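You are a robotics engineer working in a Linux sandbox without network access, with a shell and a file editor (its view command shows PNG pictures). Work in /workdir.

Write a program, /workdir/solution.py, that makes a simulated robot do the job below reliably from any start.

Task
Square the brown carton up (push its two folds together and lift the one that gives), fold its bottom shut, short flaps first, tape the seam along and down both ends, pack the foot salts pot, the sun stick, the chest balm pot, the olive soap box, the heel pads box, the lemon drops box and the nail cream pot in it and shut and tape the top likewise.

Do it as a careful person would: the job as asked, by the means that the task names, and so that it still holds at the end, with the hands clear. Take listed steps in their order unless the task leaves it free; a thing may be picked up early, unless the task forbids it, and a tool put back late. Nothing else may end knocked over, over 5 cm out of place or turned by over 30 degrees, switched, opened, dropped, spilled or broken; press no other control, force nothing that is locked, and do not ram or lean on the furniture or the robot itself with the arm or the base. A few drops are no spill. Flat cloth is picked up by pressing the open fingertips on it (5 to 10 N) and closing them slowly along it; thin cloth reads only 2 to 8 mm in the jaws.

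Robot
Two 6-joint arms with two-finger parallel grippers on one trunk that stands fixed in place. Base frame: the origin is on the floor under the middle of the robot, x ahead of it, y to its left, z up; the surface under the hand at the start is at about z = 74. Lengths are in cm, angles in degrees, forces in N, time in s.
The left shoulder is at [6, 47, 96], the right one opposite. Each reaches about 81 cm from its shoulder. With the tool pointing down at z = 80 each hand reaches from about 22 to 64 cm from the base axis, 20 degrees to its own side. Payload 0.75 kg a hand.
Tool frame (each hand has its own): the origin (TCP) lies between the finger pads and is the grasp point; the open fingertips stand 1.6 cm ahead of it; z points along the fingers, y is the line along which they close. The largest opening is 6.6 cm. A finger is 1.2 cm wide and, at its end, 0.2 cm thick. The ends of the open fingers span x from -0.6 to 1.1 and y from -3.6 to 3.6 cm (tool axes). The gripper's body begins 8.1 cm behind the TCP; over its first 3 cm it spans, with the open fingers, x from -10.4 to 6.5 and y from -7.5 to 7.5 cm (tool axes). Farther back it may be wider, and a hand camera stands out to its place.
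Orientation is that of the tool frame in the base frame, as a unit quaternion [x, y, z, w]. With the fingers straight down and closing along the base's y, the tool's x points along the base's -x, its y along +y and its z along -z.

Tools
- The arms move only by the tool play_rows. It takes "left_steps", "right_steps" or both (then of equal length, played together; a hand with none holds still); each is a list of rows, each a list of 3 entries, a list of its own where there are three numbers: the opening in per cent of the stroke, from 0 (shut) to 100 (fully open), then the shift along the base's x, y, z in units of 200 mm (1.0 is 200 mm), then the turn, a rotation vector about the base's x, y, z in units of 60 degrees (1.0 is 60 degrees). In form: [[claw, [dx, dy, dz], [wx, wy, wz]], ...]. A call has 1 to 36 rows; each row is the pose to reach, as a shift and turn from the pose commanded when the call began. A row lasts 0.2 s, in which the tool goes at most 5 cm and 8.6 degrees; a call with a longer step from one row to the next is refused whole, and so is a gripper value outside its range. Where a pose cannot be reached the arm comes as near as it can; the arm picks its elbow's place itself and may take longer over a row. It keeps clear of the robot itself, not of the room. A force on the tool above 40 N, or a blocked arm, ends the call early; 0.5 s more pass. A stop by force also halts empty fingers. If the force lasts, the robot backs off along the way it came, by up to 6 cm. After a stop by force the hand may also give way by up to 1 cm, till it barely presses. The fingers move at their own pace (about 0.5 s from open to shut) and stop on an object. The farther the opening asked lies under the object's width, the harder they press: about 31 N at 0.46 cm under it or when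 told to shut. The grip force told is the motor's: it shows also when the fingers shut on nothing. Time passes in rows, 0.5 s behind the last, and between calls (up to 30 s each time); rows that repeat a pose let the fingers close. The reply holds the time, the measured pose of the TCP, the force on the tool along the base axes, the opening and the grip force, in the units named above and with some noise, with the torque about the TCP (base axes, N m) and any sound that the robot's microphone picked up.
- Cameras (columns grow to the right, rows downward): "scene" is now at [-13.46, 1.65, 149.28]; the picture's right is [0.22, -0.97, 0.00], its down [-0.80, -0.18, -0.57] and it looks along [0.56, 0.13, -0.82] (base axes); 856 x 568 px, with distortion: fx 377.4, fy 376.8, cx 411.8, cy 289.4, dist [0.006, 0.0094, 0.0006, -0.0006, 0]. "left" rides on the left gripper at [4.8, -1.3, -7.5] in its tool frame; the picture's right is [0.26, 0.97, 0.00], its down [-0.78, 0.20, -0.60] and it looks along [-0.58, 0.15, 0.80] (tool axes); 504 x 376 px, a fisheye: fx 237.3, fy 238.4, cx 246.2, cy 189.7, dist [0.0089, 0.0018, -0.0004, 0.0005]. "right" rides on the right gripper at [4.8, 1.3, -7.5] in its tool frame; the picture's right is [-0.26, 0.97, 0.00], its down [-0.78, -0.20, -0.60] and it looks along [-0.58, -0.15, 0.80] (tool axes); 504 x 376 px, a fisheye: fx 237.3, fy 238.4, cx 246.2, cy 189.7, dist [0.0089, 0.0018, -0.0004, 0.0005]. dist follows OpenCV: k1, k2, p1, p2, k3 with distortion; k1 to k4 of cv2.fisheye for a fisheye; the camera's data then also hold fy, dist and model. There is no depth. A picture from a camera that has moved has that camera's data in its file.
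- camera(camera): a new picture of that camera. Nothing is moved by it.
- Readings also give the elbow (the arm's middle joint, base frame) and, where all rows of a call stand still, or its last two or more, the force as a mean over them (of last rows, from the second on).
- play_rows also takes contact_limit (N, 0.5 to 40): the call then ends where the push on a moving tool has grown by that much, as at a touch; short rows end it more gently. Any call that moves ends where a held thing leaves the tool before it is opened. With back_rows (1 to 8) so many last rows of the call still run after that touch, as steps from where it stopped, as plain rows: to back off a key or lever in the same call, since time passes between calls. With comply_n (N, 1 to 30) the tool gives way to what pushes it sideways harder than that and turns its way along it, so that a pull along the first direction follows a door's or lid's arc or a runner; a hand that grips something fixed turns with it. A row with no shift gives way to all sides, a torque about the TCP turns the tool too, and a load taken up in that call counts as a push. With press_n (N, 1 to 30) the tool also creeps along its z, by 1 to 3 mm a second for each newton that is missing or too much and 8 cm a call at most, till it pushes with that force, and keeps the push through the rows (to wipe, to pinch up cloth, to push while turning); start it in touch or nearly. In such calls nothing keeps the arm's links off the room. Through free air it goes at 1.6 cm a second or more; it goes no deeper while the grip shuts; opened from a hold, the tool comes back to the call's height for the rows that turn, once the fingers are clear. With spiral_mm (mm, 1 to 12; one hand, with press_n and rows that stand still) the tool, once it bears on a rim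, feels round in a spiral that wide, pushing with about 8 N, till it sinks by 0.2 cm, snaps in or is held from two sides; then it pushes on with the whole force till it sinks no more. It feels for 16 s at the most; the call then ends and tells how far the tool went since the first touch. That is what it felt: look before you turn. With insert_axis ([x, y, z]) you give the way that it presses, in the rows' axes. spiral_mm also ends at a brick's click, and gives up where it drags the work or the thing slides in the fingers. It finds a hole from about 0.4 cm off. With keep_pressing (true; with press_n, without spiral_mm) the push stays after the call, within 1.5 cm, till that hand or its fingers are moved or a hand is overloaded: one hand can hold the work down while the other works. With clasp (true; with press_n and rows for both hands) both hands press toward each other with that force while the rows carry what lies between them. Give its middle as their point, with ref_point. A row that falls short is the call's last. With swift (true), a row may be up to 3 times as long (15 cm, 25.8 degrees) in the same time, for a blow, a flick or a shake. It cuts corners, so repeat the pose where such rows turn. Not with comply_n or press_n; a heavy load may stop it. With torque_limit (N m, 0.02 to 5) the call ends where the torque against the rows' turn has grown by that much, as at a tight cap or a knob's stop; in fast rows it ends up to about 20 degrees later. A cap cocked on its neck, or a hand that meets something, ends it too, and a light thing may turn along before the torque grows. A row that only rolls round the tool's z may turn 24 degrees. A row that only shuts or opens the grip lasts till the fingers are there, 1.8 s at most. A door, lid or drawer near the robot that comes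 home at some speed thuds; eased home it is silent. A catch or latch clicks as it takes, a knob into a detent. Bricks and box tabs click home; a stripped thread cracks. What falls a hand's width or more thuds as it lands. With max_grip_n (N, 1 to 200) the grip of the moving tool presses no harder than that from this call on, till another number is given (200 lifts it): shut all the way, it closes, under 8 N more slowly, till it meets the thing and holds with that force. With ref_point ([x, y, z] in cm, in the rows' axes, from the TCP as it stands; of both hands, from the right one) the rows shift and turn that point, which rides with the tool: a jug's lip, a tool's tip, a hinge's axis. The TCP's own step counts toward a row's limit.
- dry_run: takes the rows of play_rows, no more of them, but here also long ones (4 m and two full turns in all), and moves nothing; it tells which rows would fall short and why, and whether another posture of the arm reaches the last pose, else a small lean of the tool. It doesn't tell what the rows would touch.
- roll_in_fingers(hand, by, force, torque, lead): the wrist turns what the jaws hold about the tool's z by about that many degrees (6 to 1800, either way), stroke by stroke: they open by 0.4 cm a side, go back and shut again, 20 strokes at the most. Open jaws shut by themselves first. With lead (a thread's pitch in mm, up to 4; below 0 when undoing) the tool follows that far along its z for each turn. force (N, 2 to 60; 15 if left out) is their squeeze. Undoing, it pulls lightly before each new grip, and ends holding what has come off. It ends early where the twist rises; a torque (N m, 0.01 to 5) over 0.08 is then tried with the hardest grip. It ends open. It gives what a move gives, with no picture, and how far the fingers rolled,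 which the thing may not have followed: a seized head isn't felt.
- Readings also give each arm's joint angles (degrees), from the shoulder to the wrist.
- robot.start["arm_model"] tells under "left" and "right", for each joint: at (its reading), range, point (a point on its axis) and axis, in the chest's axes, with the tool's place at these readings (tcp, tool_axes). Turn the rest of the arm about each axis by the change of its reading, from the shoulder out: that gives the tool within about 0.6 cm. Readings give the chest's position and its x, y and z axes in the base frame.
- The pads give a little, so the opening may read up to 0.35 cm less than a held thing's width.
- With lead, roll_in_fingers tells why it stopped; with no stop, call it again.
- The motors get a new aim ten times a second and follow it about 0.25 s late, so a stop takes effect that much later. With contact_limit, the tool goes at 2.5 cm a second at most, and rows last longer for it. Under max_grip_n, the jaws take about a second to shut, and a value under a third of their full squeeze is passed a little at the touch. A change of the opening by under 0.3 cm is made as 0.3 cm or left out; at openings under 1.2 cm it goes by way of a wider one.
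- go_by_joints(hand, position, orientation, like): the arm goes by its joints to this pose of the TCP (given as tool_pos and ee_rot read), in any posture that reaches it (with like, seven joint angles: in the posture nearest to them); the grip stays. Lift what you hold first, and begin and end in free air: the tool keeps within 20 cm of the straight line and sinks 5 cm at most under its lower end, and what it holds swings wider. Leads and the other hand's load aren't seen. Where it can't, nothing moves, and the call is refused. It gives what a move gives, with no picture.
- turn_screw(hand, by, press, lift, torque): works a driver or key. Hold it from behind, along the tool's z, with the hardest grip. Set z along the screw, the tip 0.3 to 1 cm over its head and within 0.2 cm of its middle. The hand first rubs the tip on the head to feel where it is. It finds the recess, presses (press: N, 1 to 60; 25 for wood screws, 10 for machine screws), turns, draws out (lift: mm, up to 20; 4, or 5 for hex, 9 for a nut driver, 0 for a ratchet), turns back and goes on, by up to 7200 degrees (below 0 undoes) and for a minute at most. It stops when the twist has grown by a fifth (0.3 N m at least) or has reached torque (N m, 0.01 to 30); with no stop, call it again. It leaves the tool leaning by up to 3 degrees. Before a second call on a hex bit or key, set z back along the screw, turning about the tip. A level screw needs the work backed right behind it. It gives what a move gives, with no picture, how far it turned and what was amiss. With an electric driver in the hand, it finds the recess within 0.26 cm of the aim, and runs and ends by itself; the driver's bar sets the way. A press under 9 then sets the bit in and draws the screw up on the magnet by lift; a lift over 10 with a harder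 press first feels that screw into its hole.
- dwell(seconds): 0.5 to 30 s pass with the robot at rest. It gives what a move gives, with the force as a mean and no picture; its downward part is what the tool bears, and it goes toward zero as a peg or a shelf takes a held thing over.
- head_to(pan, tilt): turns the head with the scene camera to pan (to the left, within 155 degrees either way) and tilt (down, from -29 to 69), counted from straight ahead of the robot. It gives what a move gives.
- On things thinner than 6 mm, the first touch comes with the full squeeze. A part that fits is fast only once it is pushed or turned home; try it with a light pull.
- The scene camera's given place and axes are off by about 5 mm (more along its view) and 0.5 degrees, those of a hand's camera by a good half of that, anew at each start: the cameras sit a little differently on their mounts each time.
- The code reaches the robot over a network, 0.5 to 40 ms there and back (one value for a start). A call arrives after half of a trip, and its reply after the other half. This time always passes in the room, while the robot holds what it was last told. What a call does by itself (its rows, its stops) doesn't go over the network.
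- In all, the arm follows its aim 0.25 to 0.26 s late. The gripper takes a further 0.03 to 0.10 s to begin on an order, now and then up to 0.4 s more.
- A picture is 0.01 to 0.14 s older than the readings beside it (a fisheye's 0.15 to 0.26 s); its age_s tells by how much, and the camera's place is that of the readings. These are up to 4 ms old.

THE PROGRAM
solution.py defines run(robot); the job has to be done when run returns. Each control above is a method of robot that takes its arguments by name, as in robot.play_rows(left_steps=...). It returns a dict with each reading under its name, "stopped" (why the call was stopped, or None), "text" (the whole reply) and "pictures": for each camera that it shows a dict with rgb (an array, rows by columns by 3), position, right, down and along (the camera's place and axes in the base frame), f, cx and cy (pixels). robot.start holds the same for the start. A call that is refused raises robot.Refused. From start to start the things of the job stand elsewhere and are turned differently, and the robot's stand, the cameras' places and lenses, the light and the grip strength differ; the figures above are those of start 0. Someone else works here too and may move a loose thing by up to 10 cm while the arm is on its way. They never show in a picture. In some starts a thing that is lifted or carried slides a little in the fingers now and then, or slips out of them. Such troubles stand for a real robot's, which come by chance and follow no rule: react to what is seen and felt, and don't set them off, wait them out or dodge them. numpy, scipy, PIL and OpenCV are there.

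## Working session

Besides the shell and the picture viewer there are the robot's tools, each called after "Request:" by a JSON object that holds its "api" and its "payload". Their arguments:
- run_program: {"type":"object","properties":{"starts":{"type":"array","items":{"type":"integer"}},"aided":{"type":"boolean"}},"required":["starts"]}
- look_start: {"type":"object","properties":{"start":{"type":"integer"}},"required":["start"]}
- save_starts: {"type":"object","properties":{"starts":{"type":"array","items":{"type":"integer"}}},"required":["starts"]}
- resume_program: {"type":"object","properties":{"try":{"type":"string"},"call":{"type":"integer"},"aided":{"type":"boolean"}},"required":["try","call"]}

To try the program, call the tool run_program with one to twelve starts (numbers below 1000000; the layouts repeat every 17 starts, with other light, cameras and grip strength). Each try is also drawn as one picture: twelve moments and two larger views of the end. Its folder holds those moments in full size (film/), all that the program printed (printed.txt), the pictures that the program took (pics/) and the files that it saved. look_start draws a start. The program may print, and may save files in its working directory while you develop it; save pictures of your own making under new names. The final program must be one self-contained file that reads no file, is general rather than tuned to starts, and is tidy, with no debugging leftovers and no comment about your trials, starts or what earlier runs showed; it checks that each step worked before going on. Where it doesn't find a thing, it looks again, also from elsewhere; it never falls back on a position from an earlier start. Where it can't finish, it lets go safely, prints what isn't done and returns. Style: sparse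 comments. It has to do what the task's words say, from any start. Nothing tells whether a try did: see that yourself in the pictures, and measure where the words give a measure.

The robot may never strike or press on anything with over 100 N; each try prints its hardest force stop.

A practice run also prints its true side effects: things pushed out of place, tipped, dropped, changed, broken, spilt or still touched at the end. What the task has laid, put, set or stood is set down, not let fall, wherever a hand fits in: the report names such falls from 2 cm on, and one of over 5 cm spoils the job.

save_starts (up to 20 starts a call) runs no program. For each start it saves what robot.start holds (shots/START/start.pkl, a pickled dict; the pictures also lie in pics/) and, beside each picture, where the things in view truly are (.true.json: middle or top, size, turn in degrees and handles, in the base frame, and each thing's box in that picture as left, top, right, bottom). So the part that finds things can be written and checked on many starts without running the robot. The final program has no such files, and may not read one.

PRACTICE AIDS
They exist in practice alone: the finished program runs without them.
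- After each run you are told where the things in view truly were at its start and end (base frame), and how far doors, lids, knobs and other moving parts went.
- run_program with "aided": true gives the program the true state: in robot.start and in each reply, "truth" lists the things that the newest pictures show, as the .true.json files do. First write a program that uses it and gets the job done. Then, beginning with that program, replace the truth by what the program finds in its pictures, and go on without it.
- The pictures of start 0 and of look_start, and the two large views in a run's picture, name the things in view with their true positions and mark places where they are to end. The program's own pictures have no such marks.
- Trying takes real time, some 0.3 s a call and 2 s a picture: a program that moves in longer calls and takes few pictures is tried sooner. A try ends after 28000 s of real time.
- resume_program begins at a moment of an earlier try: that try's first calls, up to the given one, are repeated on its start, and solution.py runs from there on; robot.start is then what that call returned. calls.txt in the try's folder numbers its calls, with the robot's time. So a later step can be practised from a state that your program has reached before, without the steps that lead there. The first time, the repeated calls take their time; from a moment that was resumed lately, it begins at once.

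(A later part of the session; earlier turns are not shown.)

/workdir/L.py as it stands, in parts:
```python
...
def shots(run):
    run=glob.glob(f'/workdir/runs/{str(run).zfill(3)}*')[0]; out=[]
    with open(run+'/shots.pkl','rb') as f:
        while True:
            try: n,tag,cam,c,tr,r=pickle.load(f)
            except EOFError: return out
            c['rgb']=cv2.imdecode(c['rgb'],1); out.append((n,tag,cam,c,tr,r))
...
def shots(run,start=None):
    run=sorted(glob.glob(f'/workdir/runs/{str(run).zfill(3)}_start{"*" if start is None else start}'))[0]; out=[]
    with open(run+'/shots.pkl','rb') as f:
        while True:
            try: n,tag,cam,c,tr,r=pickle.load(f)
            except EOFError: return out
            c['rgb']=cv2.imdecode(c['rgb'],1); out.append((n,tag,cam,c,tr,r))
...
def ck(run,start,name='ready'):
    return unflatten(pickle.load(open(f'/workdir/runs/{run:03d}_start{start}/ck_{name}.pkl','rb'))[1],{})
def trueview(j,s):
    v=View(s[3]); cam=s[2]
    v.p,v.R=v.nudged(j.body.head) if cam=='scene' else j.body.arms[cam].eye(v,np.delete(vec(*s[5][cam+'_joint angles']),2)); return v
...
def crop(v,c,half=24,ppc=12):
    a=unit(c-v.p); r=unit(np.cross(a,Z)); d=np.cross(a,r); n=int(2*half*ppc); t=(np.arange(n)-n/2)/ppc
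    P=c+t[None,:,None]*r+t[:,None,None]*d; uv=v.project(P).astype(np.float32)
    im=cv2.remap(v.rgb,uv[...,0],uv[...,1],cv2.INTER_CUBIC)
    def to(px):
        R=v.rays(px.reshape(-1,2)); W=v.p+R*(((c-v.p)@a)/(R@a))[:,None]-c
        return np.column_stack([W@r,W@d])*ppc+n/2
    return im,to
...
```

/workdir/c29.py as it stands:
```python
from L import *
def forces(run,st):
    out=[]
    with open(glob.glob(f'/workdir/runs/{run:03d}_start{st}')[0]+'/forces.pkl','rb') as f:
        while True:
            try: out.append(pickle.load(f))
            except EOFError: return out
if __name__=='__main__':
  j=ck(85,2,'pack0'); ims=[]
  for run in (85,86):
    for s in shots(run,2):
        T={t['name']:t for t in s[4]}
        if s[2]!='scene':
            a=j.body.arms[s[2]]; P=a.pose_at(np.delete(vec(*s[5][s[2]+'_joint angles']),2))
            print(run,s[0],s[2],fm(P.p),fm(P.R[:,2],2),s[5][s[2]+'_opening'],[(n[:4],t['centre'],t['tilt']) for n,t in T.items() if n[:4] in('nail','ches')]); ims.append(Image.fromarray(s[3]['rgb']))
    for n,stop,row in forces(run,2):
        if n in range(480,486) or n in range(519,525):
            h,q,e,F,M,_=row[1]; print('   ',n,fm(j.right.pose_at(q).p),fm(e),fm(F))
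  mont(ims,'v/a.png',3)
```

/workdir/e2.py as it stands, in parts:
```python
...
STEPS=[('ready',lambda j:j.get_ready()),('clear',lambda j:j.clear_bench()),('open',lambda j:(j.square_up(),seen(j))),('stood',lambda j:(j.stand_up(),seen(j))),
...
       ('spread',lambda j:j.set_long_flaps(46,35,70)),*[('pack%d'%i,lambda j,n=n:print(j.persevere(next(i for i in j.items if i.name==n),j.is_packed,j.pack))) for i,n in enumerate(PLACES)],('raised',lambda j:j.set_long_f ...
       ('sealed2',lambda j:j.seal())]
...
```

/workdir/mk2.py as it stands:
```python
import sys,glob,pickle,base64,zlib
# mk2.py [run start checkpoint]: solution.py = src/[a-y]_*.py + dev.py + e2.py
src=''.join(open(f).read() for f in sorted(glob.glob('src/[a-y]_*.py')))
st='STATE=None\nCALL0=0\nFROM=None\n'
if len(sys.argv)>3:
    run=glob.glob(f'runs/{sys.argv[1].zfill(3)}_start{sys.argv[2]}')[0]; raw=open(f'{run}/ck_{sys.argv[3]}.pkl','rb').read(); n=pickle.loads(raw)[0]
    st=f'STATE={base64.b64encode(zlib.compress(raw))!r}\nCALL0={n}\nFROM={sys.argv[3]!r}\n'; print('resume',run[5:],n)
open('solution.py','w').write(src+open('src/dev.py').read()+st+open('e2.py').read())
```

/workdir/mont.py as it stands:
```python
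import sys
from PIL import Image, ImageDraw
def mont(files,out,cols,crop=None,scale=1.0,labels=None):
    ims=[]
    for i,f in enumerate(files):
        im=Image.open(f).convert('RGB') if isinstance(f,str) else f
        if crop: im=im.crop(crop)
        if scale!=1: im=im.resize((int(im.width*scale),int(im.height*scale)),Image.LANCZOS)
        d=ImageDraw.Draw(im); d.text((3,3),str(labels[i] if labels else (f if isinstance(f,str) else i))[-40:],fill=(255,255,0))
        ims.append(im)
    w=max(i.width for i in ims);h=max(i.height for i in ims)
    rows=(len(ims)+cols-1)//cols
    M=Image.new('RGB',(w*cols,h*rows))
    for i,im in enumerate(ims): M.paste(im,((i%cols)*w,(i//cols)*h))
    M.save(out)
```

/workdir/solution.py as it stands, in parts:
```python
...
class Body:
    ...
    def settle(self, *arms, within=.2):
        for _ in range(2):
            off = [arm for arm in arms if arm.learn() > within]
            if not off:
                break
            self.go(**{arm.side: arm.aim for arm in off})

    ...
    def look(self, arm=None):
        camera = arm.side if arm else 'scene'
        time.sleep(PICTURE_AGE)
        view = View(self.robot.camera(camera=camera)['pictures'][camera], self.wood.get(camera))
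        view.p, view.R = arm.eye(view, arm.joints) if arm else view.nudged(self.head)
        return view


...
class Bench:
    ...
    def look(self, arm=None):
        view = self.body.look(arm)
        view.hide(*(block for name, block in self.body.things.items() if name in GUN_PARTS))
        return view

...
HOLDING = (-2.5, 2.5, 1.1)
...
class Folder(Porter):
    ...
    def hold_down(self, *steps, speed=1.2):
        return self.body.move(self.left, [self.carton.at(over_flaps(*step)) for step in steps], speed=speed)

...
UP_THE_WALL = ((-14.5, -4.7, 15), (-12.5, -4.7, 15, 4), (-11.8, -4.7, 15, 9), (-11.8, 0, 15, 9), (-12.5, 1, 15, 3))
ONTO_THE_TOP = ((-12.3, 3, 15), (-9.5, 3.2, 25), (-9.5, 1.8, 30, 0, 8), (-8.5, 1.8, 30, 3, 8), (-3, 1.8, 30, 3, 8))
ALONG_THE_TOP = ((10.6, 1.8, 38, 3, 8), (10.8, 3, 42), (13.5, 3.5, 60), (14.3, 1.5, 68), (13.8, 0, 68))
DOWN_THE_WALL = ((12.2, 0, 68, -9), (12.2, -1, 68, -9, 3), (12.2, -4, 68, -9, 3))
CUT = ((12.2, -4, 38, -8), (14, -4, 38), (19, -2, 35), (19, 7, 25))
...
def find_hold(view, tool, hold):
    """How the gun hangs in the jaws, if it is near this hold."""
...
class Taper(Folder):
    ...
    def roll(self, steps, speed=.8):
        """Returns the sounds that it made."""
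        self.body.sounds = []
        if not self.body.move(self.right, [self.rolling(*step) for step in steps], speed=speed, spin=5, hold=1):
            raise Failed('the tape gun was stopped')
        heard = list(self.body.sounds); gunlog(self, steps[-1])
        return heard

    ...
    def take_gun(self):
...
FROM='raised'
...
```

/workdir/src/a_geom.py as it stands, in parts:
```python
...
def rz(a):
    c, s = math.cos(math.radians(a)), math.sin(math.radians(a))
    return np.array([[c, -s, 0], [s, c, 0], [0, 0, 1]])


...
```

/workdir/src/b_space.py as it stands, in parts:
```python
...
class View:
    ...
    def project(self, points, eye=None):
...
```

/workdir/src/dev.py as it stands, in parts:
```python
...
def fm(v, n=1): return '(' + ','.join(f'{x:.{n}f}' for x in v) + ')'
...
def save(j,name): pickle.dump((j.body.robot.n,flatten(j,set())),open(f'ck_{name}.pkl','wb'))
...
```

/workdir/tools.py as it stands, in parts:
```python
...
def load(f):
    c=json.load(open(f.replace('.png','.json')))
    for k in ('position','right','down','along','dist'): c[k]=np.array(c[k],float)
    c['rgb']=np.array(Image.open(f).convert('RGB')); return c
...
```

Request:
{"api": "resume_program", "payload": {"try": "091_start2", "call": 729, "aided": true}}

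```text
start 2: the program ran to its end; ended at 1243 s after 92 calls; force stops 0; side effects: none; picture: runs/094_start2/film.png
truly, at the start (base frame, cm): foot salts pot middle [58.5, 2.2, 77.9], turned 83.0 degrees; brown carton inside top [33.0, 1.0, 82.7], turned -90.0 degrees; sun stick middle [53.9, -34.2, 78.8], turned -14.0 degrees; chest balm pot middle [51.5, 26.4, 77.0], turned 97.0 degrees; olive soap box middle [30.3, 26.1, 78.6], turned 143.0 degrees; heel pads box middle [57.8, -24.8, 77.2], turned -108.0 degrees; lemon drops box middle [27.2, -32.7, 77.9], turned -98.0 degrees; nail cream pot middle [37.4, 28.8, 77.4], turned -21.0 degrees; brown carton back wall middle [37.5, -14.0, 76.0], turned to 178.0 degrees (shut 90.0, open 0.0); brown carton back bottom flap middle [28.6, -14.0, 76.0], turned to 0.0 degrees (shut 90.0, open 0.0); packing board middle [37.5, -6.5, 74.4], turned -90.0 degrees; brown carton back top flap middle [46.4, -14.0, 76.0], turned to 0.0 degrees (shut 90.0, open 0.0); brown carton front bottom flap middle [28.6, 1.0, 75.1], turned to 0.0 degrees (shut 90.0, open 0.0); brown carton left wall middle [37.5, 4.5, 75.7], turned to 2.0 degrees (shut 90.0, open 0.0); brown carton left bottom flap middle [29.0, 4.5, 75.7], turned to 0.0 degrees (shut 90.0, open 0.0); brown carton front top flap middle [46.4, 1.0, 75.1], turned to 0.0 degrees (shut 90.0, open 0.0)
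truly, at the end (base frame, cm): brown carton middle [46.9, -1.8, 80.1], turned -44.0 degrees; brown carton left top flap middle [36.5, -2.2, 84.8], turned to 90.0 degrees (shut 90.0, open 0.0); brown carton right top flap middle [46.9, -12.7, 84.8], turned to 90.0 degrees (shut 90.0, open 0.0); brown carton left wall middle [33.7, 0.4, 80.1], turned to 88.0 degrees (shut 90.0, open 0.0); brown carton right wall middle [49.7, -15.3, 80.1], turned to 88.0 degrees (shut 90.0, open 0.0); brown carton back top flap middle [39.2, -10.4, 85.2], turned to 90.3 degrees (shut 90.0, open 0.0); brown carton front top flap middle [44.2, -4.5, 85.2], turned to 90.3 degrees (shut 90.0, open 0.0); brown carton back wall middle [36.5, -13.1, 80.1], turned to 92.0 degrees (shut 90.0, open 0.0); carton leaflet middle [69.9, -11.0, 87.3], turned -92.0 degrees; packing board middle [37.5, -6.5, 74.4], turned -90.0 degrees; red tape gun middle [40.4, -45.9, 77.8], turned -1.0 degrees
truly, parts that move: brown carton back wall turns from 90 (shut) to 0 (open) degrees: 178 at the start, 91.9 to 178 on the way, 92 at the end; brown carton back bottom flap turns from 90 (shut) to 0 (open) degrees: 0 at the start, 0 to 0 on the way, 0 at the end; brown carton back top flap turns from 90 (shut) to 0 (open) degrees: 0 at the start, -7.3 to 90.3 on the way, 90.3 at the end; brown carton front bottom flap turns from 90 (shut) to 0 (open) degrees: 0 at the start, 0 to 90.1 on the way, 90.1 at the end; brown carton left wall turns from 90 (shut) to 0 (open) degrees: 2 at the start, 2 to 88.1 on the way, 88 at the end; brown carton left bottom flap turns from 90 (shut) to 0 (open) degrees: 0 at the start, 0 to 0 on the way, 0 at the end; brown carton front top flap turns from 90 (shut) to 0 (open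) degrees: 0 at the start, -0.3 to 90.3 on the way, 90.3 at the end; brown carton left top flap turns from 90 (shut) to 0 (open) degrees: 0 at the start, 0 to 101.8 on the way, 90 at the end
739 arc l(0.7,-0.0,1.6)o6.6 r(-0.5,1.0,0.8)o6.6 a=88 bt=-7 ft=-0 lt=102 rb=90 rt=104 C[47.0, -1.3, 80.1] y-44.0 t90
741 roll l(0.7,0.3,0.2)o4.0 r(-1.2,1.4,-0.2)o4.1 a=88 bt=61 ft=-0 lt=100 rb=90 rt=99 C[46.8, -1.6, 80.1] y-45.0 t90
743 left out l(-0.0,0.1,-0.2)o6.6 r(-1.2,1.4,-0.2)o4.0 a=88 bt=61 ft=-0 lt=87 rb=90 rt=99 C[46.9, -1.6, 80.1] y-45.0 t90
749 seen (41.2,-7.1,46.5,0.0,-2.7,82.4,63.8,99.6) 69 | a=88 bt=61 ft=-0 lt=87 rb=90 rt=99 C[46.9, -1.7, 80.1] y-45.0 t90
755 across l(0.6,0.1,1.4)o0.0 r(-1.1,1.2,-0.1)o4.2 a=88 bt=60 ft=61 lt=89 rb=90 rt=99 C[46.9, -1.8, 80.1] y-44.0 t90
757 right out l(0.5,0.0,1.4)o0.0 r(0.1,-0.2,0.3)o6.6 a=88 bt=59 ft=61 lt=89 rb=90 rt=89 C[46.9, -1.8, 80.1] y-44.0 t90
759 down l(0.6,0.5,-0.1)o0.0 r(0.1,-0.2,0.4)o6.6 a=88 bt=90 ft=90 lt=90 rb=90 rt=90 C[46.9, -1.8, 80.1] y-44.0 t90
763 seen (41.3,-7.5,46.8,0.0,90.0,90.0,90.0,90.0) 67 | a=88 bt=90 ft=90 lt=90 rb=90 rt=90 C[46.9, -1.8, 80.1] y-44.0 t90
gun [ 38.86 -45.49  -0.37] [ 39.66 -45.69  -0.93]
776 ready read(-0.0,-19.2,1.4) true(0.2,-19.3,0.2) lean8 side-1 droop39 box(0.4,-0.2) bt=90 ft=90 lt=90
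hold [-1.23  0.07  0.54] [-0.    0.94 -0.32]
781 (-14.5, -4.7, 15) read(-0.2,-14.3,-5.2) true(-0.1,-14.5,-5.2) lean16 side0 droop40 box(0.3,-0.1) bt=90 ft=90 lt=90
785 (-12.5, 1, 15, 3) read(0.4,-11.3,1.3) true(0.4,-12.1,1.0) lean16 side1 droop39 box(0.3,-0.1) bt=90 ft=90 lt=90 rip snap rip
787 (-3, 1.8, 30, 3, 8) read(0.5,-1.8,2.1) true(0.2,-2.3,1.8) lean30 side2 droop39 box(0.3,-0.1) bt=90 ft=90 lt=90 rip rip
791 (13.8, 0, 68) read(1.3,14.4,1.4) true(0.7,13.7,1.0) lean68 side2 droop38 box(0.3,-0.1) bt=90 ft=90 lt=90 rip rip rip rip
795 (12.2, -4, 68, -9, 3) read(0.5,12.3,-4.1) true(0.3,12.5,-5.6) lean66 side1 droop40 box(0.3,-0.1) bt=90 ft=90 lt=90 rip rip snap rip
797 (14, -4, 38) read(0.3,14.0,-4.4) true(-0.1,15.5,-5.8) lean34 side0 droop39 box(0.4,-0.2) bt=90 ft=90 lt=90 rip snap
799 (19, 7, 25) read(0.2,18.8,5.7) true(-0.3,19.9,4.8) lean23 side-1 droop39 box(0.4,-0.2) bt=90 ft=90 lt=90
802 (-20, 1, 8) read(0.4,-20.3,0.2) true(0.7,-19.4,-0.0) lean6 side0 droop40 box(0.4,-0.2) bt=90 ft=90 lt=90
814 seen (41.2,-7.2,46.8,0.0,90.0,90.0,90.0,90.0) 85 | a=88 bt=90 ft=90 lt=90 rb=90 rt=90 C[46.9, -1.8, 80.1] y-44.0 t90
False [1 1 1 1 1 1 1 1 1 1 1 1 1]
```

```bash
cd /workdir && cat > c33.py <<'E'
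from L import *
import sys
run,st,name=int(sys.argv[1]),int(sys.argv[2]),sys.argv[3]
j=ck(run,st,name); c=j.carton; n=pickle.load(open(f'runs/{run:03d}_start{st}/ck_{name}.pkl','rb'))[0]
S=[s for s in shots(run,st) if s[0]<=n][-3:]; V=[trueview(j,s) for s in S]; ims=[]
for v in V:
    s=np.arange(-21,21,.1)[:,None]+0*np.arange(-8,8,.1); x=0*s+np.arange(-8,8,.1)
    P=np.stack([x,s.clip(-11.35,11.35),.55-(np.abs(s)-11.35).clip(0)],-1)@c.R.T+c.top
    uv=v.project(P).astype(np.float32); ims.append(cv2.remap(v.rgb,uv[...,0],uv[...,1],cv2.INTER_CUBIC))
ims+=[cv2.resize(crop(v,c.centre,16,14)[0],(420,420)) for v in V]
Image.fromarray(np.hstack(ims)).save('v/a.png')
E
OMP_NUM_THREADS=1 python c33.py 94 2 sealed2
```

```text
(no output)
```

View /workdir/v/a.png

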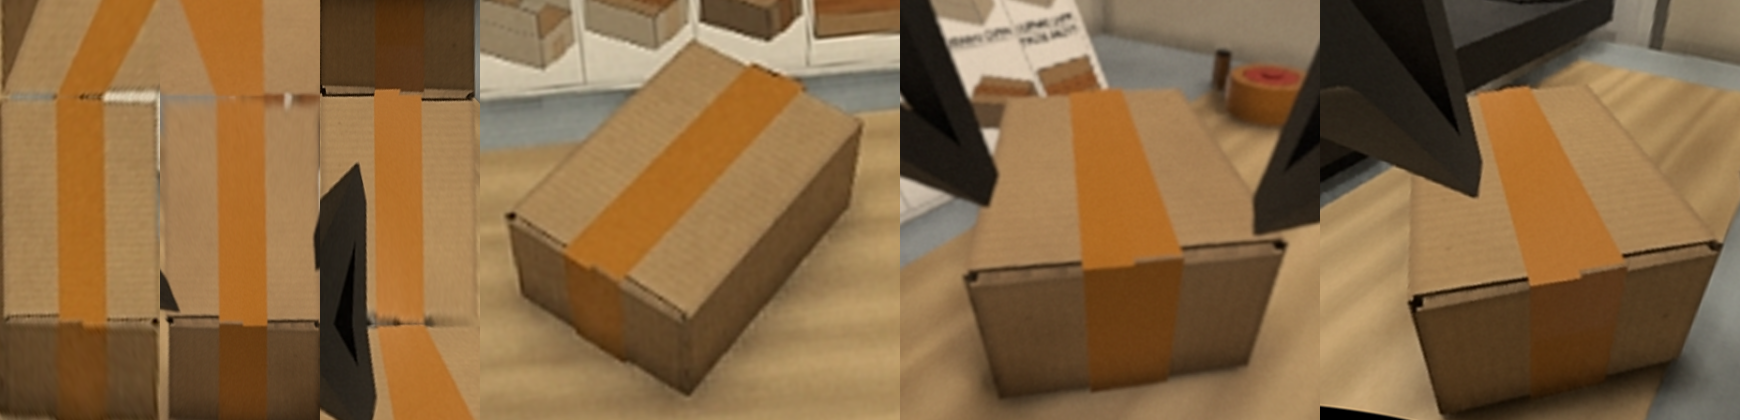

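```bash
cd /workdir && for r in 076 077 078 079 080; do echo == $r; grep -E "read|True|False" runs/${r}_start2/printed.txt | cut -c1-170 | sed 's/box(.*) bb=90 fb=90 lb=90//'; done; python - <<'E'
from c29 import *
for run,rng in ((94,range(779,798)),):
  for n,stop,row in forces(run,2):
    if n in rng: h,q,e,F,M,p=row[-1]; print(n,h,fm(rz(-46.8)@F),fm(e),p and fm(rz(-46.8)@p[0]))
E
```

```text
== 076
371 ('free', (-14.5, -3.8, 15)) read(-0.1,-14.5,-3.8) true(0.6,-14.4,-4.7) lean15 side-0 droop40 box(-0.3,-0.2) bb=86 fb=86 lb=90
373 (-12.5, -3.8, 15) read(-0.1,-12.7,-3.8) true(0.4,-12.9,-4.7) lean16 side-0 droop40 box(-0.3,-0.2) bb=87 fb=87 lb=90
375 (-11.5, -3.8, 15) read(-0.0,-12.7,-3.6) true(0.6,-13.0,-4.5) lean17 side0 droop40 box(-0.3,-0.1) bb=87 fb=87 lb=90
377 (-10.5, -3.8, 15) read(-0.2,-12.6,-3.6) true(0.6,-13.0,-4.5) lean18 side0 droop40 box(-0.3,-0.1) bb=87 fb=87 lb=90
379 (-9.5, -3.8, 15) read(-0.2,-12.4,-3.5) true(0.6,-13.1,-4.3) lean20 side-0 droop40 box(-0.4,-0.1) bb=88 fb=88 lb=90
381 (-9.5, -2.3, 15) read(-0.4,-12.0,-2.3) true(0.3,-12.7,-3.2) lean19 side-1 droop40 box(-0.4,0.0) bb=88 fb=88 lb=90
383 (-9.5, -0.8, 15) read(-0.3,-11.9,-0.8) true(0.4,-12.6,-1.7) lean20 side-1 droop40 box(-0.4,0.0) bb=88 fb=88 lb=90
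385 (-9.5, 0.7, 15) read(-0.3,-12.0,0.8) true(0.6,-12.5,-0.1) lean19 side-0 droop40 box(-0.4,0.0) bb=88 fb=88 lb=90
387 (-11, 2, 15) read(-0.0,-11.5,2.2) true(0.8,-12.2,1.3) lean17 side-0 droop40 box(-0.4,0.0) bb=88 fb=88 lb=90
389 (-11.3, 2.8, 15) read(-0.0,-11.5,2.9) true(1.0,-12.1,2.0) lean17 side1 droop41 box(-0.4,0.0) bb=88 fb=88 lb=90
391 (-10, 2.8, 20) read(0.1,-10.3,3.1) true(0.9,-11.0,2.1) lean22 side0 droop40 box(-0.4,0.0) bb=88 fb=88 lb=90
393 (-9.5, 1, 25) read(0.3,-11.3,1.8) true(1.2,-12.0,1.0) lean29 side1 droop41 box(-0.4,0.1) bb=89 fb=89 lb=90 rip
395 (-7.5, 0.5, 30) read(-0.3,-10.8,1.6) true(0.7,-12.1,1.1) lean38 side-0 droop41 box(-0.4,0.1) bb=89 fb=89 lb=90
397 (-5.5, 0.5, 30) read(0.0,-8.6,1.7) true(1.0,-11.9,1.3) lean38 side0 droop41 
399 (-3, 0.5, 30) read(0.3,-6.2,2.1) true(1.1,-11.5,1.7) lean39 side0 droop41 
== 077
== 078
358 ready read(0.1,-19.9,-0.0) true(0.0,-20.0,-0.8) lean11 side-1 droop39 
363 ('free', (-14.5, -4.5, 15)) read(0.0,-14.6,-4.4) true(-0.6,-14.6,-4.5) lean16 side-1 droop38 
365 (-12.5, -4.5, 15, 4) read(-0.1,-12.5,-4.5) true(-0.5,-12.6,-4.7) lean15 side-2 droop39 
367 (-12, -4.5, 15, 7) read(-0.1,-11.8,-4.5) true(-0.7,-12.8,-4.7) lean16 side-2 droop38 
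369 (-11.8, -4.5, 15, 9) read(0.0,-11.0,-4.6) true(-0.8,-12.7,-4.6) lean17 side-3 droop38 
371 (-11.8, -3, 15, 9) read(-0.0,-10.4,-3.2) true(-0.6,-12.6,-3.2) lean19 side-2 droop38  rip
373 (-11.8, -1.5, 15, 9) read(-0.1,-10.2,-1.7) true(-0.6,-12.5,-1.7) lean19 side-3 droop38 
375 (-11.8, 0, 15, 9) read(-0.2,-10.1,-0.4) true(-0.8,-12.6,-0.4) lean20 side-3 droop38  rip
377 (-12.5, 1, 15, 3) read(-0.0,-11.3,1.3) true(-0.4,-12.2,1.0) lean16 side-1 droop38 
379 (-12.3, 2.8, 15) read(-0.2,-12.1,3.1) true(-0.6,-12.6,2.8) lean17 side-2 droop38 
381 (-9.5, 3, 25) read(-0.1,-9.5,3.1) true(-0.7,-9.9,2.9) lean26 side-2 droop37 
383 (-9.5, 1.8, 30, 0, 8) read(-0.1,-9.5,2.0) true(-0.6,-9.9,1.8) lean32 side-2 droop38  rip
385 (-7.5, 1.8, 30, 3, 8) read(-0.1,-6.9,1.9) true(-0.4,-8.0,1.8) lean32 side-1 droop38  rip
387 (-5.5, 1.8, 30, 3, 8) read(-0.0,-4.7,1.9) true(-0.3,-5.8,1.8) lean32 side-1 droop38  rip
389 (-3, 1.8, 30, 3, 8) read(0.0,-2.3,1.8) true(-0.4,-3.3,1.8) lean32 side-1 droop38  rip
== 079
391 shift read(0.1,-2.1,1.9) true(-0.4,-3.2,1.8) lean32 side-1 droop38 
393 (1, 1.8, 35, 3, 8) read(-0.2,1.9,1.9) true(-0.9,0.7,1.8) lean37 side-1 droop38  rip
395 (5, 1.8, 35, 3, 8) read(-0.3,5.7,1.8) true(-0.7,4.5,1.8) lean38 side-1 droop39  rip
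397 (9.5, 1.8, 35, 3, 8) read(-0.4,10.4,1.8) true(-0.8,9.1,1.9) lean38 side-1 droop39  rip
399 (10, 2.8, 40) read(-0.2,10.1,3.2) true(-0.4,9.4,2.8) lean41 side-1 droop39  rip
401 (13, 2.8, 45) read(-0.1,13.1,3.5) true(-0.6,12.4,3.1) lean46 side-1 droop38 
403 (13.8, 1, 45) read(-0.1,13.7,1.7) true(-0.6,13.1,1.2) lean46 side-1 droop38 
405 (13.3, -0.3, 45) read(-0.2,13.3,-0.1) true(-0.8,12.7,-0.5) lean46 side-2 droop38 
407 (12.2, -0.3, 45, -9) read(0.0,11.2,0.5) true(-0.8,12.6,-1.4) lean40 side-2 droop37  rip
409 (12.2, -2.5, 45, -9, 3) read(-0.2,11.2,-1.8) true(-1.1,12.5,-3.7) lean41 side-3 droop37  snap
411 (12.2, -4.8, 45, -9, 3) read(-0.2,11.2,-4.0) true(-1.1,12.7,-6.0) lean40 side-3 droop37 
413 (13.5, -5, 45) read(-0.0,13.2,-3.9) true(-1.0,14.6,-5.8) lean39 side-2 droop37 
415 (16, -5, 45) read(-0.1,16.1,-4.0) true(-1.0,17.6,-5.9) lean38 side-2 droop37 
417 (19, -4, 45) read(-0.1,18.9,-3.0) true(-0.9,20.4,-5.0) lean38 side-2 droop37 
419 (21, 0, 35) read(0.0,21.0,0.5) true(-0.8,22.3,-1.2) lean30 side-2 droop37 
== 080
350 ready read(-0.1,-19.5,1.1) true(0.1,-19.6,0.1) lean8 side-0 droop40 
355 (-14.5, -4.7, 15) read(-0.3,-14.5,-4.8) true(-0.3,-14.4,-4.7) lean15 side0 droop40 
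358 (-12.5, 1, 15, 3) read(0.1,-11.2,1.2) true(0.4,-12.0,1.2) lean16 side1 droop40  rip
360 (-3, 1.8, 30, 3, 8) read(0.2,-1.9,1.7) true(0.2,-2.7,1.8) lean32 side1 droop39  rip rip
364 (13.8, 0, 68) read(0.2,14.1,0.3) true(-0.6,13.5,0.3) lean69 side1 droop38  rip rip rip rip
368 (12.2, -4, 68, -9, 3) read(-0.2,12.3,-4.3) true(-1.4,12.5,-5.4) lean66 side-0 droop37  rip rip
370 (14, -4, 38) read(-0.2,14.0,-4.4) true(-1.5,15.8,-5.6) lean33 side-2 droop37  snap
372 (19, 7, 25) read(0.1,18.9,6.1) true(-0.8,19.9,5.3) lean23 side-1 droop39 
375 (-20, 1, 8) read(0.1,-20.0,0.1) true(0.5,-19.1,0.1) lean5 side-0 droop40 
True
780 right (10.1,-4.5,-5.4) (0.1,-2.6,-0.2,-0.5,-0.9,-0.2) None
782 right (11.4,-2.9,-5.6) (0.2,-2.5,-0.4,-2.0,-0.6,1.6) None
783 right (4.4,-1.0,-9.3) (0.4,-2.4,-1.1,-0.5,-0.4,0.2) None
784 right (3.2,-1.2,-8.7) (0.5,-2.4,-0.7,-0.3,-0.3,1.3) (-0.0,3.0,0.0)
786 right (-5.1,-2.9,4.2) (0.8,0.3,-0.6,0.8,0.2,3.6) (-0.0,3.0,-8.0)
788 right (-3.9,-3.9,4.4) (0.7,0.2,-0.5,0.8,0.1,3.4) (-0.0,3.0,-8.0)
789 right (-10.8,-11.4,-5.1) (0.2,-0.5,-1.3,-1.5,0.4,-1.9) None
790 right (4.1,5.5,-2.7) (-0.1,-0.9,-1.2,-1.6,0.2,-1.2) None
792 right (-9.2,-11.1,-2.2) (-0.0,0.2,-2.8,-0.8,0.9,-2.6) None
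793 right (-10.7,-11.5,-2.3) (0.2,-0.4,-1.8,-0.7,0.4,-2.0) None
794 right (-1.9,7.7,2.0) (-3.8,-0.1,-0.2,-0.9,0.7,-2.7) (0.0,-9.0,-3.0)
796 right (-9.0,-8.0,-4.3) (0.0,-0.9,-1.2,-0.6,0.4,-0.7) None
```

```bash
cd /workdir && cat runs/094_start2/calls.txt | sed -n '758,765p' && cat >> e2.py <<'E'
def fine(j):
    j.take_gun(); body,arm=j.body,j.right; body.settle(arm); j.gun_hold=find_hold(body.look(),arm.pose,j.gun_hold)
    j.roll(UP_THE_WALL[:1],2); body.settle(arm); j.roll(UP_THE_WALL[1:3])
    for z in (-4,-3.3,-2.5,-1.5,0): j.roll([(-11.8,z,15,9)])
    j.roll(UP_THE_WALL[4:]); j.roll(ONTO_THE_TOP)
    j.hold_down(HOLDING, (-1, 2.5, 2.8), (5.5, 0, 2.8), (5.5, 0, .9), (5.5, 0, .9, 20)); j.roll(ALONG_THE_TOP); body.settle(arm); j.roll(DOWN_THE_WALL[:2])
    for z in (-1.7,-2.4,-3,-3.5,-4): j.roll([(12.2,z,68,-9,3)])
    j.roll(CUT[:2])
if FROM=='shut2': STEPS=[('shut2',0),('over',0),('shut2',0),('fine',fine)][1:]
E
python mk2.py 92 2 shut2; sed -i 's/^    for it in j.items: it.known=.*/&\n    if FROM=="shut2": j.note_carton(j.carton.with_flaps((90,)*4))/' solution.py; tail -22 solution.py | head -9
```

```text
758 1140.6 s play_rows
759 1140.6 s camera
760 1142.8 s play_rows
761 1143.5 s play_rows
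762 1143.8 s camera
763 1144.2 s camera
764 1147.8 s play_rows
765 1148.5 s play_rows
resume 092_start2 763
    j.note_carton(j.carton.with_flaps((90,)*4)); print(j.carton.numbers); j.turn_over(); print(j.carton.numbers); seen(j)
STEPS=[('ready',lambda j:j.get_ready()),('clear',lambda j:j.clear_bench()),('open',lambda j:(j.square_up(),seen(j))),('stood',lambda j:(j.stand_up(),seen(j))),
       ('creased',lambda j:(j.crease_short_flap(1),seen(j))),('creased2',lambda j:(j.crease_short_flap(-1),seen(j))),('shut',lambda j:(j.fold_flaps(),seen(j,j.right))),
       ('taped',taped),('over',over),('round',lambda j:j.put_in_place()),
       ('spread',lambda j:j.set_long_flaps(46,35,70)),*[('pack%d'%i,lambda j,n=n:print(j.persevere(next(i for i in j.items if i.name==n),j.is_packed,j.pack))) for i,n in enumerate(PLACES)],('raised',lambda j:j.set_long_flaps(4,-3,14)),
       ('sealed2',lambda j:j.seal())]
def run(robot):
    robot=Spy(robot); j=restore(STATE,robot) if STATE else Job(robot); names=[n for n,_ in STEPS]
    global END
```

Request:
{"api": "resume_program", "payload": {"try": "092_start2", "call": 763, "aided": true}}

```text
start 2: the program ran to its end; ended at 1209 s after 54 calls; force stops 0; side effects: pk carton front top is still touched; pk gun is still touched; picture: runs/095_start2/film.png
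truly, at the start (base frame, cm): foot salts pot middle [58.5, 2.2, 77.9], turned 83.0 degrees; brown carton inside top [33.0, 1.0, 82.7], turned -90.0 degrees; sun stick middle [53.9, -34.2, 78.8], turned -14.0 degrees; chest balm pot middle [51.5, 26.4, 77.0], turned 97.0 degrees; olive soap box middle [30.3, 26.1, 78.6], turned 143.0 degrees; heel pads box middle [57.8, -24.8, 77.2], turned -108.0 degrees; lemon drops box middle [27.2, -32.7, 77.9], turned -98.0 degrees; nail cream pot middle [37.4, 28.8, 77.4], turned -21.0 degrees; brown carton back wall middle [37.5, -14.0, 76.0], turned to 178.0 degrees (shut 90.0, open 0.0); brown carton back bottom flap middle [28.6, -14.0, 76.0], turned to 0.0 degrees (shut 90.0, open 0.0); packing board middle [37.5, -6.5, 74.4], turned -90.0 degrees; brown carton back top flap middle [46.4, -14.0, 76.0], turned to 0.0 degrees (shut 90.0, open 0.0); brown carton front bottom flap middle [28.6, 1.0, 75.1], turned to 0.0 degrees (shut 90.0, open 0.0); brown carton left wall middle [37.5, 4.5, 75.7], turned to 2.0 degrees (shut 90.0, open 0.0); brown carton left bottom flap middle [29.0, 4.5, 75.7], turned to 0.0 degrees (shut 90.0, open 0.0); brown carton front top flap middle [46.4, 1.0, 75.1], turned to 0.0 degrees (shut 90.0, open 0.0)
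truly, at the end (base frame, cm): brown carton middle [46.8, -1.6, 80.1], turned -44.0 degrees; foot salts pot middle [49.4, -10.0, 79.4], turned 164.0 degrees; sun stick middle [43.4, -8.5, 79.3], turned -57.0 degrees; chest balm pot middle [38.6, -9.6, 77.4], turned 170.0 degrees; olive soap box middle [39.4, -1.1, 79.4], turned -59.0 degrees; lemon drops box middle [44.0, -14.4, 78.6], turned 0.0 degrees; brown carton front top flap middle [44.2, -4.4, 85.2], turned to 90.3 degrees (shut 90.0, open 0.0); red tape gun middle [27.5, 5.8, 93.7], turned -43.0 degrees; brown carton left top flap middle [36.5, -2.1, 84.8], turned to 90.0 degrees (shut 90.0, open 0.0); brown carton back top flap middle [39.2, -10.2, 85.2], turned to 90.3 degrees (shut 90.0, open 0.0); brown carton right top flap middle [46.9, -12.5, 84.8], turned to 90.0 degrees (shut 90.0, open 0.0); brown carton left wall middle [33.6, 0.5, 80.1], turned to 88.0 degrees (shut 90.0, open 0.0); packing board middle [37.5, -6.5, 74.4], turned -90.0 degrees; brown carton right wall middle [49.7, -15.1, 80.1], turned to 88.0 degrees (shut 90.0, open 0.0); brown carton right bottom flap middle [46.9, -12.5, 75.4], turned to 89.7 degrees (shut 90.0, open 0.0); brown carton back wall middle [36.5, -13.0, 80.1], turned to 92.0 degrees (shut 90.0, open 0.0)
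truly, parts that move: brown carton back wall turns from 90 (shut) to 0 (open) degrees: 178 at the start, 91.9 to 178 on the way, 92 at the end; brown carton back bottom flap turns from 90 (shut) to 0 (open) degrees: 0 at the start, 0 to 0 on the way, 0 at the end; brown carton back top flap turns from 90 (shut) to 0 (open) degrees: 0 at the start, -7.3 to 90.3 on the way, 90.3 at the end; brown carton front bottom flap turns from 90 (shut) to 0 (open) degrees: 0 at the start, 0 to 90.1 on the way, 90.1 at the end; brown carton left wall turns from 90 (shut) to 0 (open) degrees: 2 at the start, 2 to 88.1 on the way, 88 at the end; brown carton left bottom flap turns from 90 (shut) to 0 (open) degrees: 0 at the start, 0 to 0 on the way, 0 at the end; brown carton front top flap turns from 90 (shut) to 0 (open) degrees: 0 at the start, -0.3 to 90.3 on the way, 90.3 at the end; brown carton left top flap turns from 90 (shut) to 0 (open) degrees: 0 at the start, 0 to 101.8 on the way, 90 at the end
gun [ 38.86 -45.49  -0.37] [ 39.66 -45.69  -0.94]
780 (-14.5, -4.7, 15) read(-0.0,-14.2,-5.0) true(0.1,-14.2,-5.1) lean16 side1 droop39 box(0.3,-0.2) bt=90 ft=90 lt=90
783 (-11.8, -4.7, 15, 9) read(0.2,-10.9,-4.6) true(0.2,-12.8,-4.6) lean18 side1 droop39 box(0.2,-0.2) bt=90 ft=90 lt=90 rip snap rip
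785 (-11.8, -4, 15, 9) read(0.1,-10.4,-4.0) true(0.2,-12.8,-4.1) lean19 side1 droop39 box(0.2,-0.2) bt=90 ft=90 lt=90
787 (-11.8, -3.3, 15, 9) read(0.2,-10.4,-3.4) true(0.2,-12.8,-3.4) lean19 side1 droop39 box(0.2,-0.2) bt=90 ft=90 lt=90 rip
789 (-11.8, -2.5, 15, 9) read(0.1,-10.4,-2.6) true(0.3,-12.6,-2.4) lean20 side1 droop39 box(0.2,-0.2) bt=90 ft=90 lt=90
791 (-11.8, -1.5, 15, 9) read(0.1,-10.3,-1.5) true(0.2,-12.7,-1.5) lean20 side1 droop39 box(0.2,-0.2) bt=90 ft=90 lt=90
793 (-11.8, 0, 15, 9) read(0.2,-10.4,-0.3) true(0.5,-12.8,-0.2) lean20 side1 droop39 box(0.2,-0.2) bt=90 ft=90 lt=90 rip
795 (-12.5, 1, 15, 3) read(0.4,-11.6,1.2) true(0.7,-12.2,0.9) lean16 side2 droop39 box(0.2,-0.2) bt=90 ft=90 lt=90
797 (-3, 1.8, 30, 3, 8) read(0.6,-1.9,2.0) true(0.7,-2.5,1.8) lean31 side3 droop39 box(0.2,-0.1) bt=90 ft=90 lt=90 rip rip
801 (13.8, 0, 68) read(1.5,14.3,1.1) true(1.4,13.7,0.9) lean68 side3 droop38 box(0.2,-0.1) bt=90 ft=90 lt=90 rip rip rip rip
805 (12.2, -1, 68, -9, 3) read(0.6,12.3,-1.1) true(0.6,12.6,-2.4) lean66 side2 droop39 box(0.3,-0.1) bt=90 ft=90 lt=90 rip
807 (12.2, -1.7, 68, -9, 3) read(0.5,12.3,-1.9) true(0.5,12.4,-3.0) lean66 side1 droop39 box(0.3,-0.1) bt=90 ft=90 lt=90
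809 (12.2, -2.4, 68, -9, 3) read(0.6,12.3,-2.7) true(0.5,12.4,-3.8) lean66 side1 droop39 box(0.2,-0.2) bt=90 ft=90 lt=90 rip
811 (12.2, -3, 68, -9, 3) read(0.6,12.3,-3.1) true(0.5,12.6,-4.5) lean66 side1 droop39 box(0.2,-0.2) bt=90 ft=90 lt=90
813 (12.2, -3.5, 68, -9, 3) read(0.5,12.3,-3.6) true(0.3,12.5,-4.9) lean66 side1 droop38 box(0.2,-0.2) bt=90 ft=90 lt=90 snap rip
815 (12.2, -4, 68, -9, 3) read(0.5,12.3,-4.2) true(0.4,12.5,-5.5) lean66 side1 droop39 box(0.2,-0.2) bt=90 ft=90 lt=90
817 (14, -4, 38) read(-0.3,14.1,-4.3) true(-0.4,15.8,-5.7) lean33 side0 droop39 box(0.2,-0.2) bt=90 ft=90 lt=90 rip snap
```

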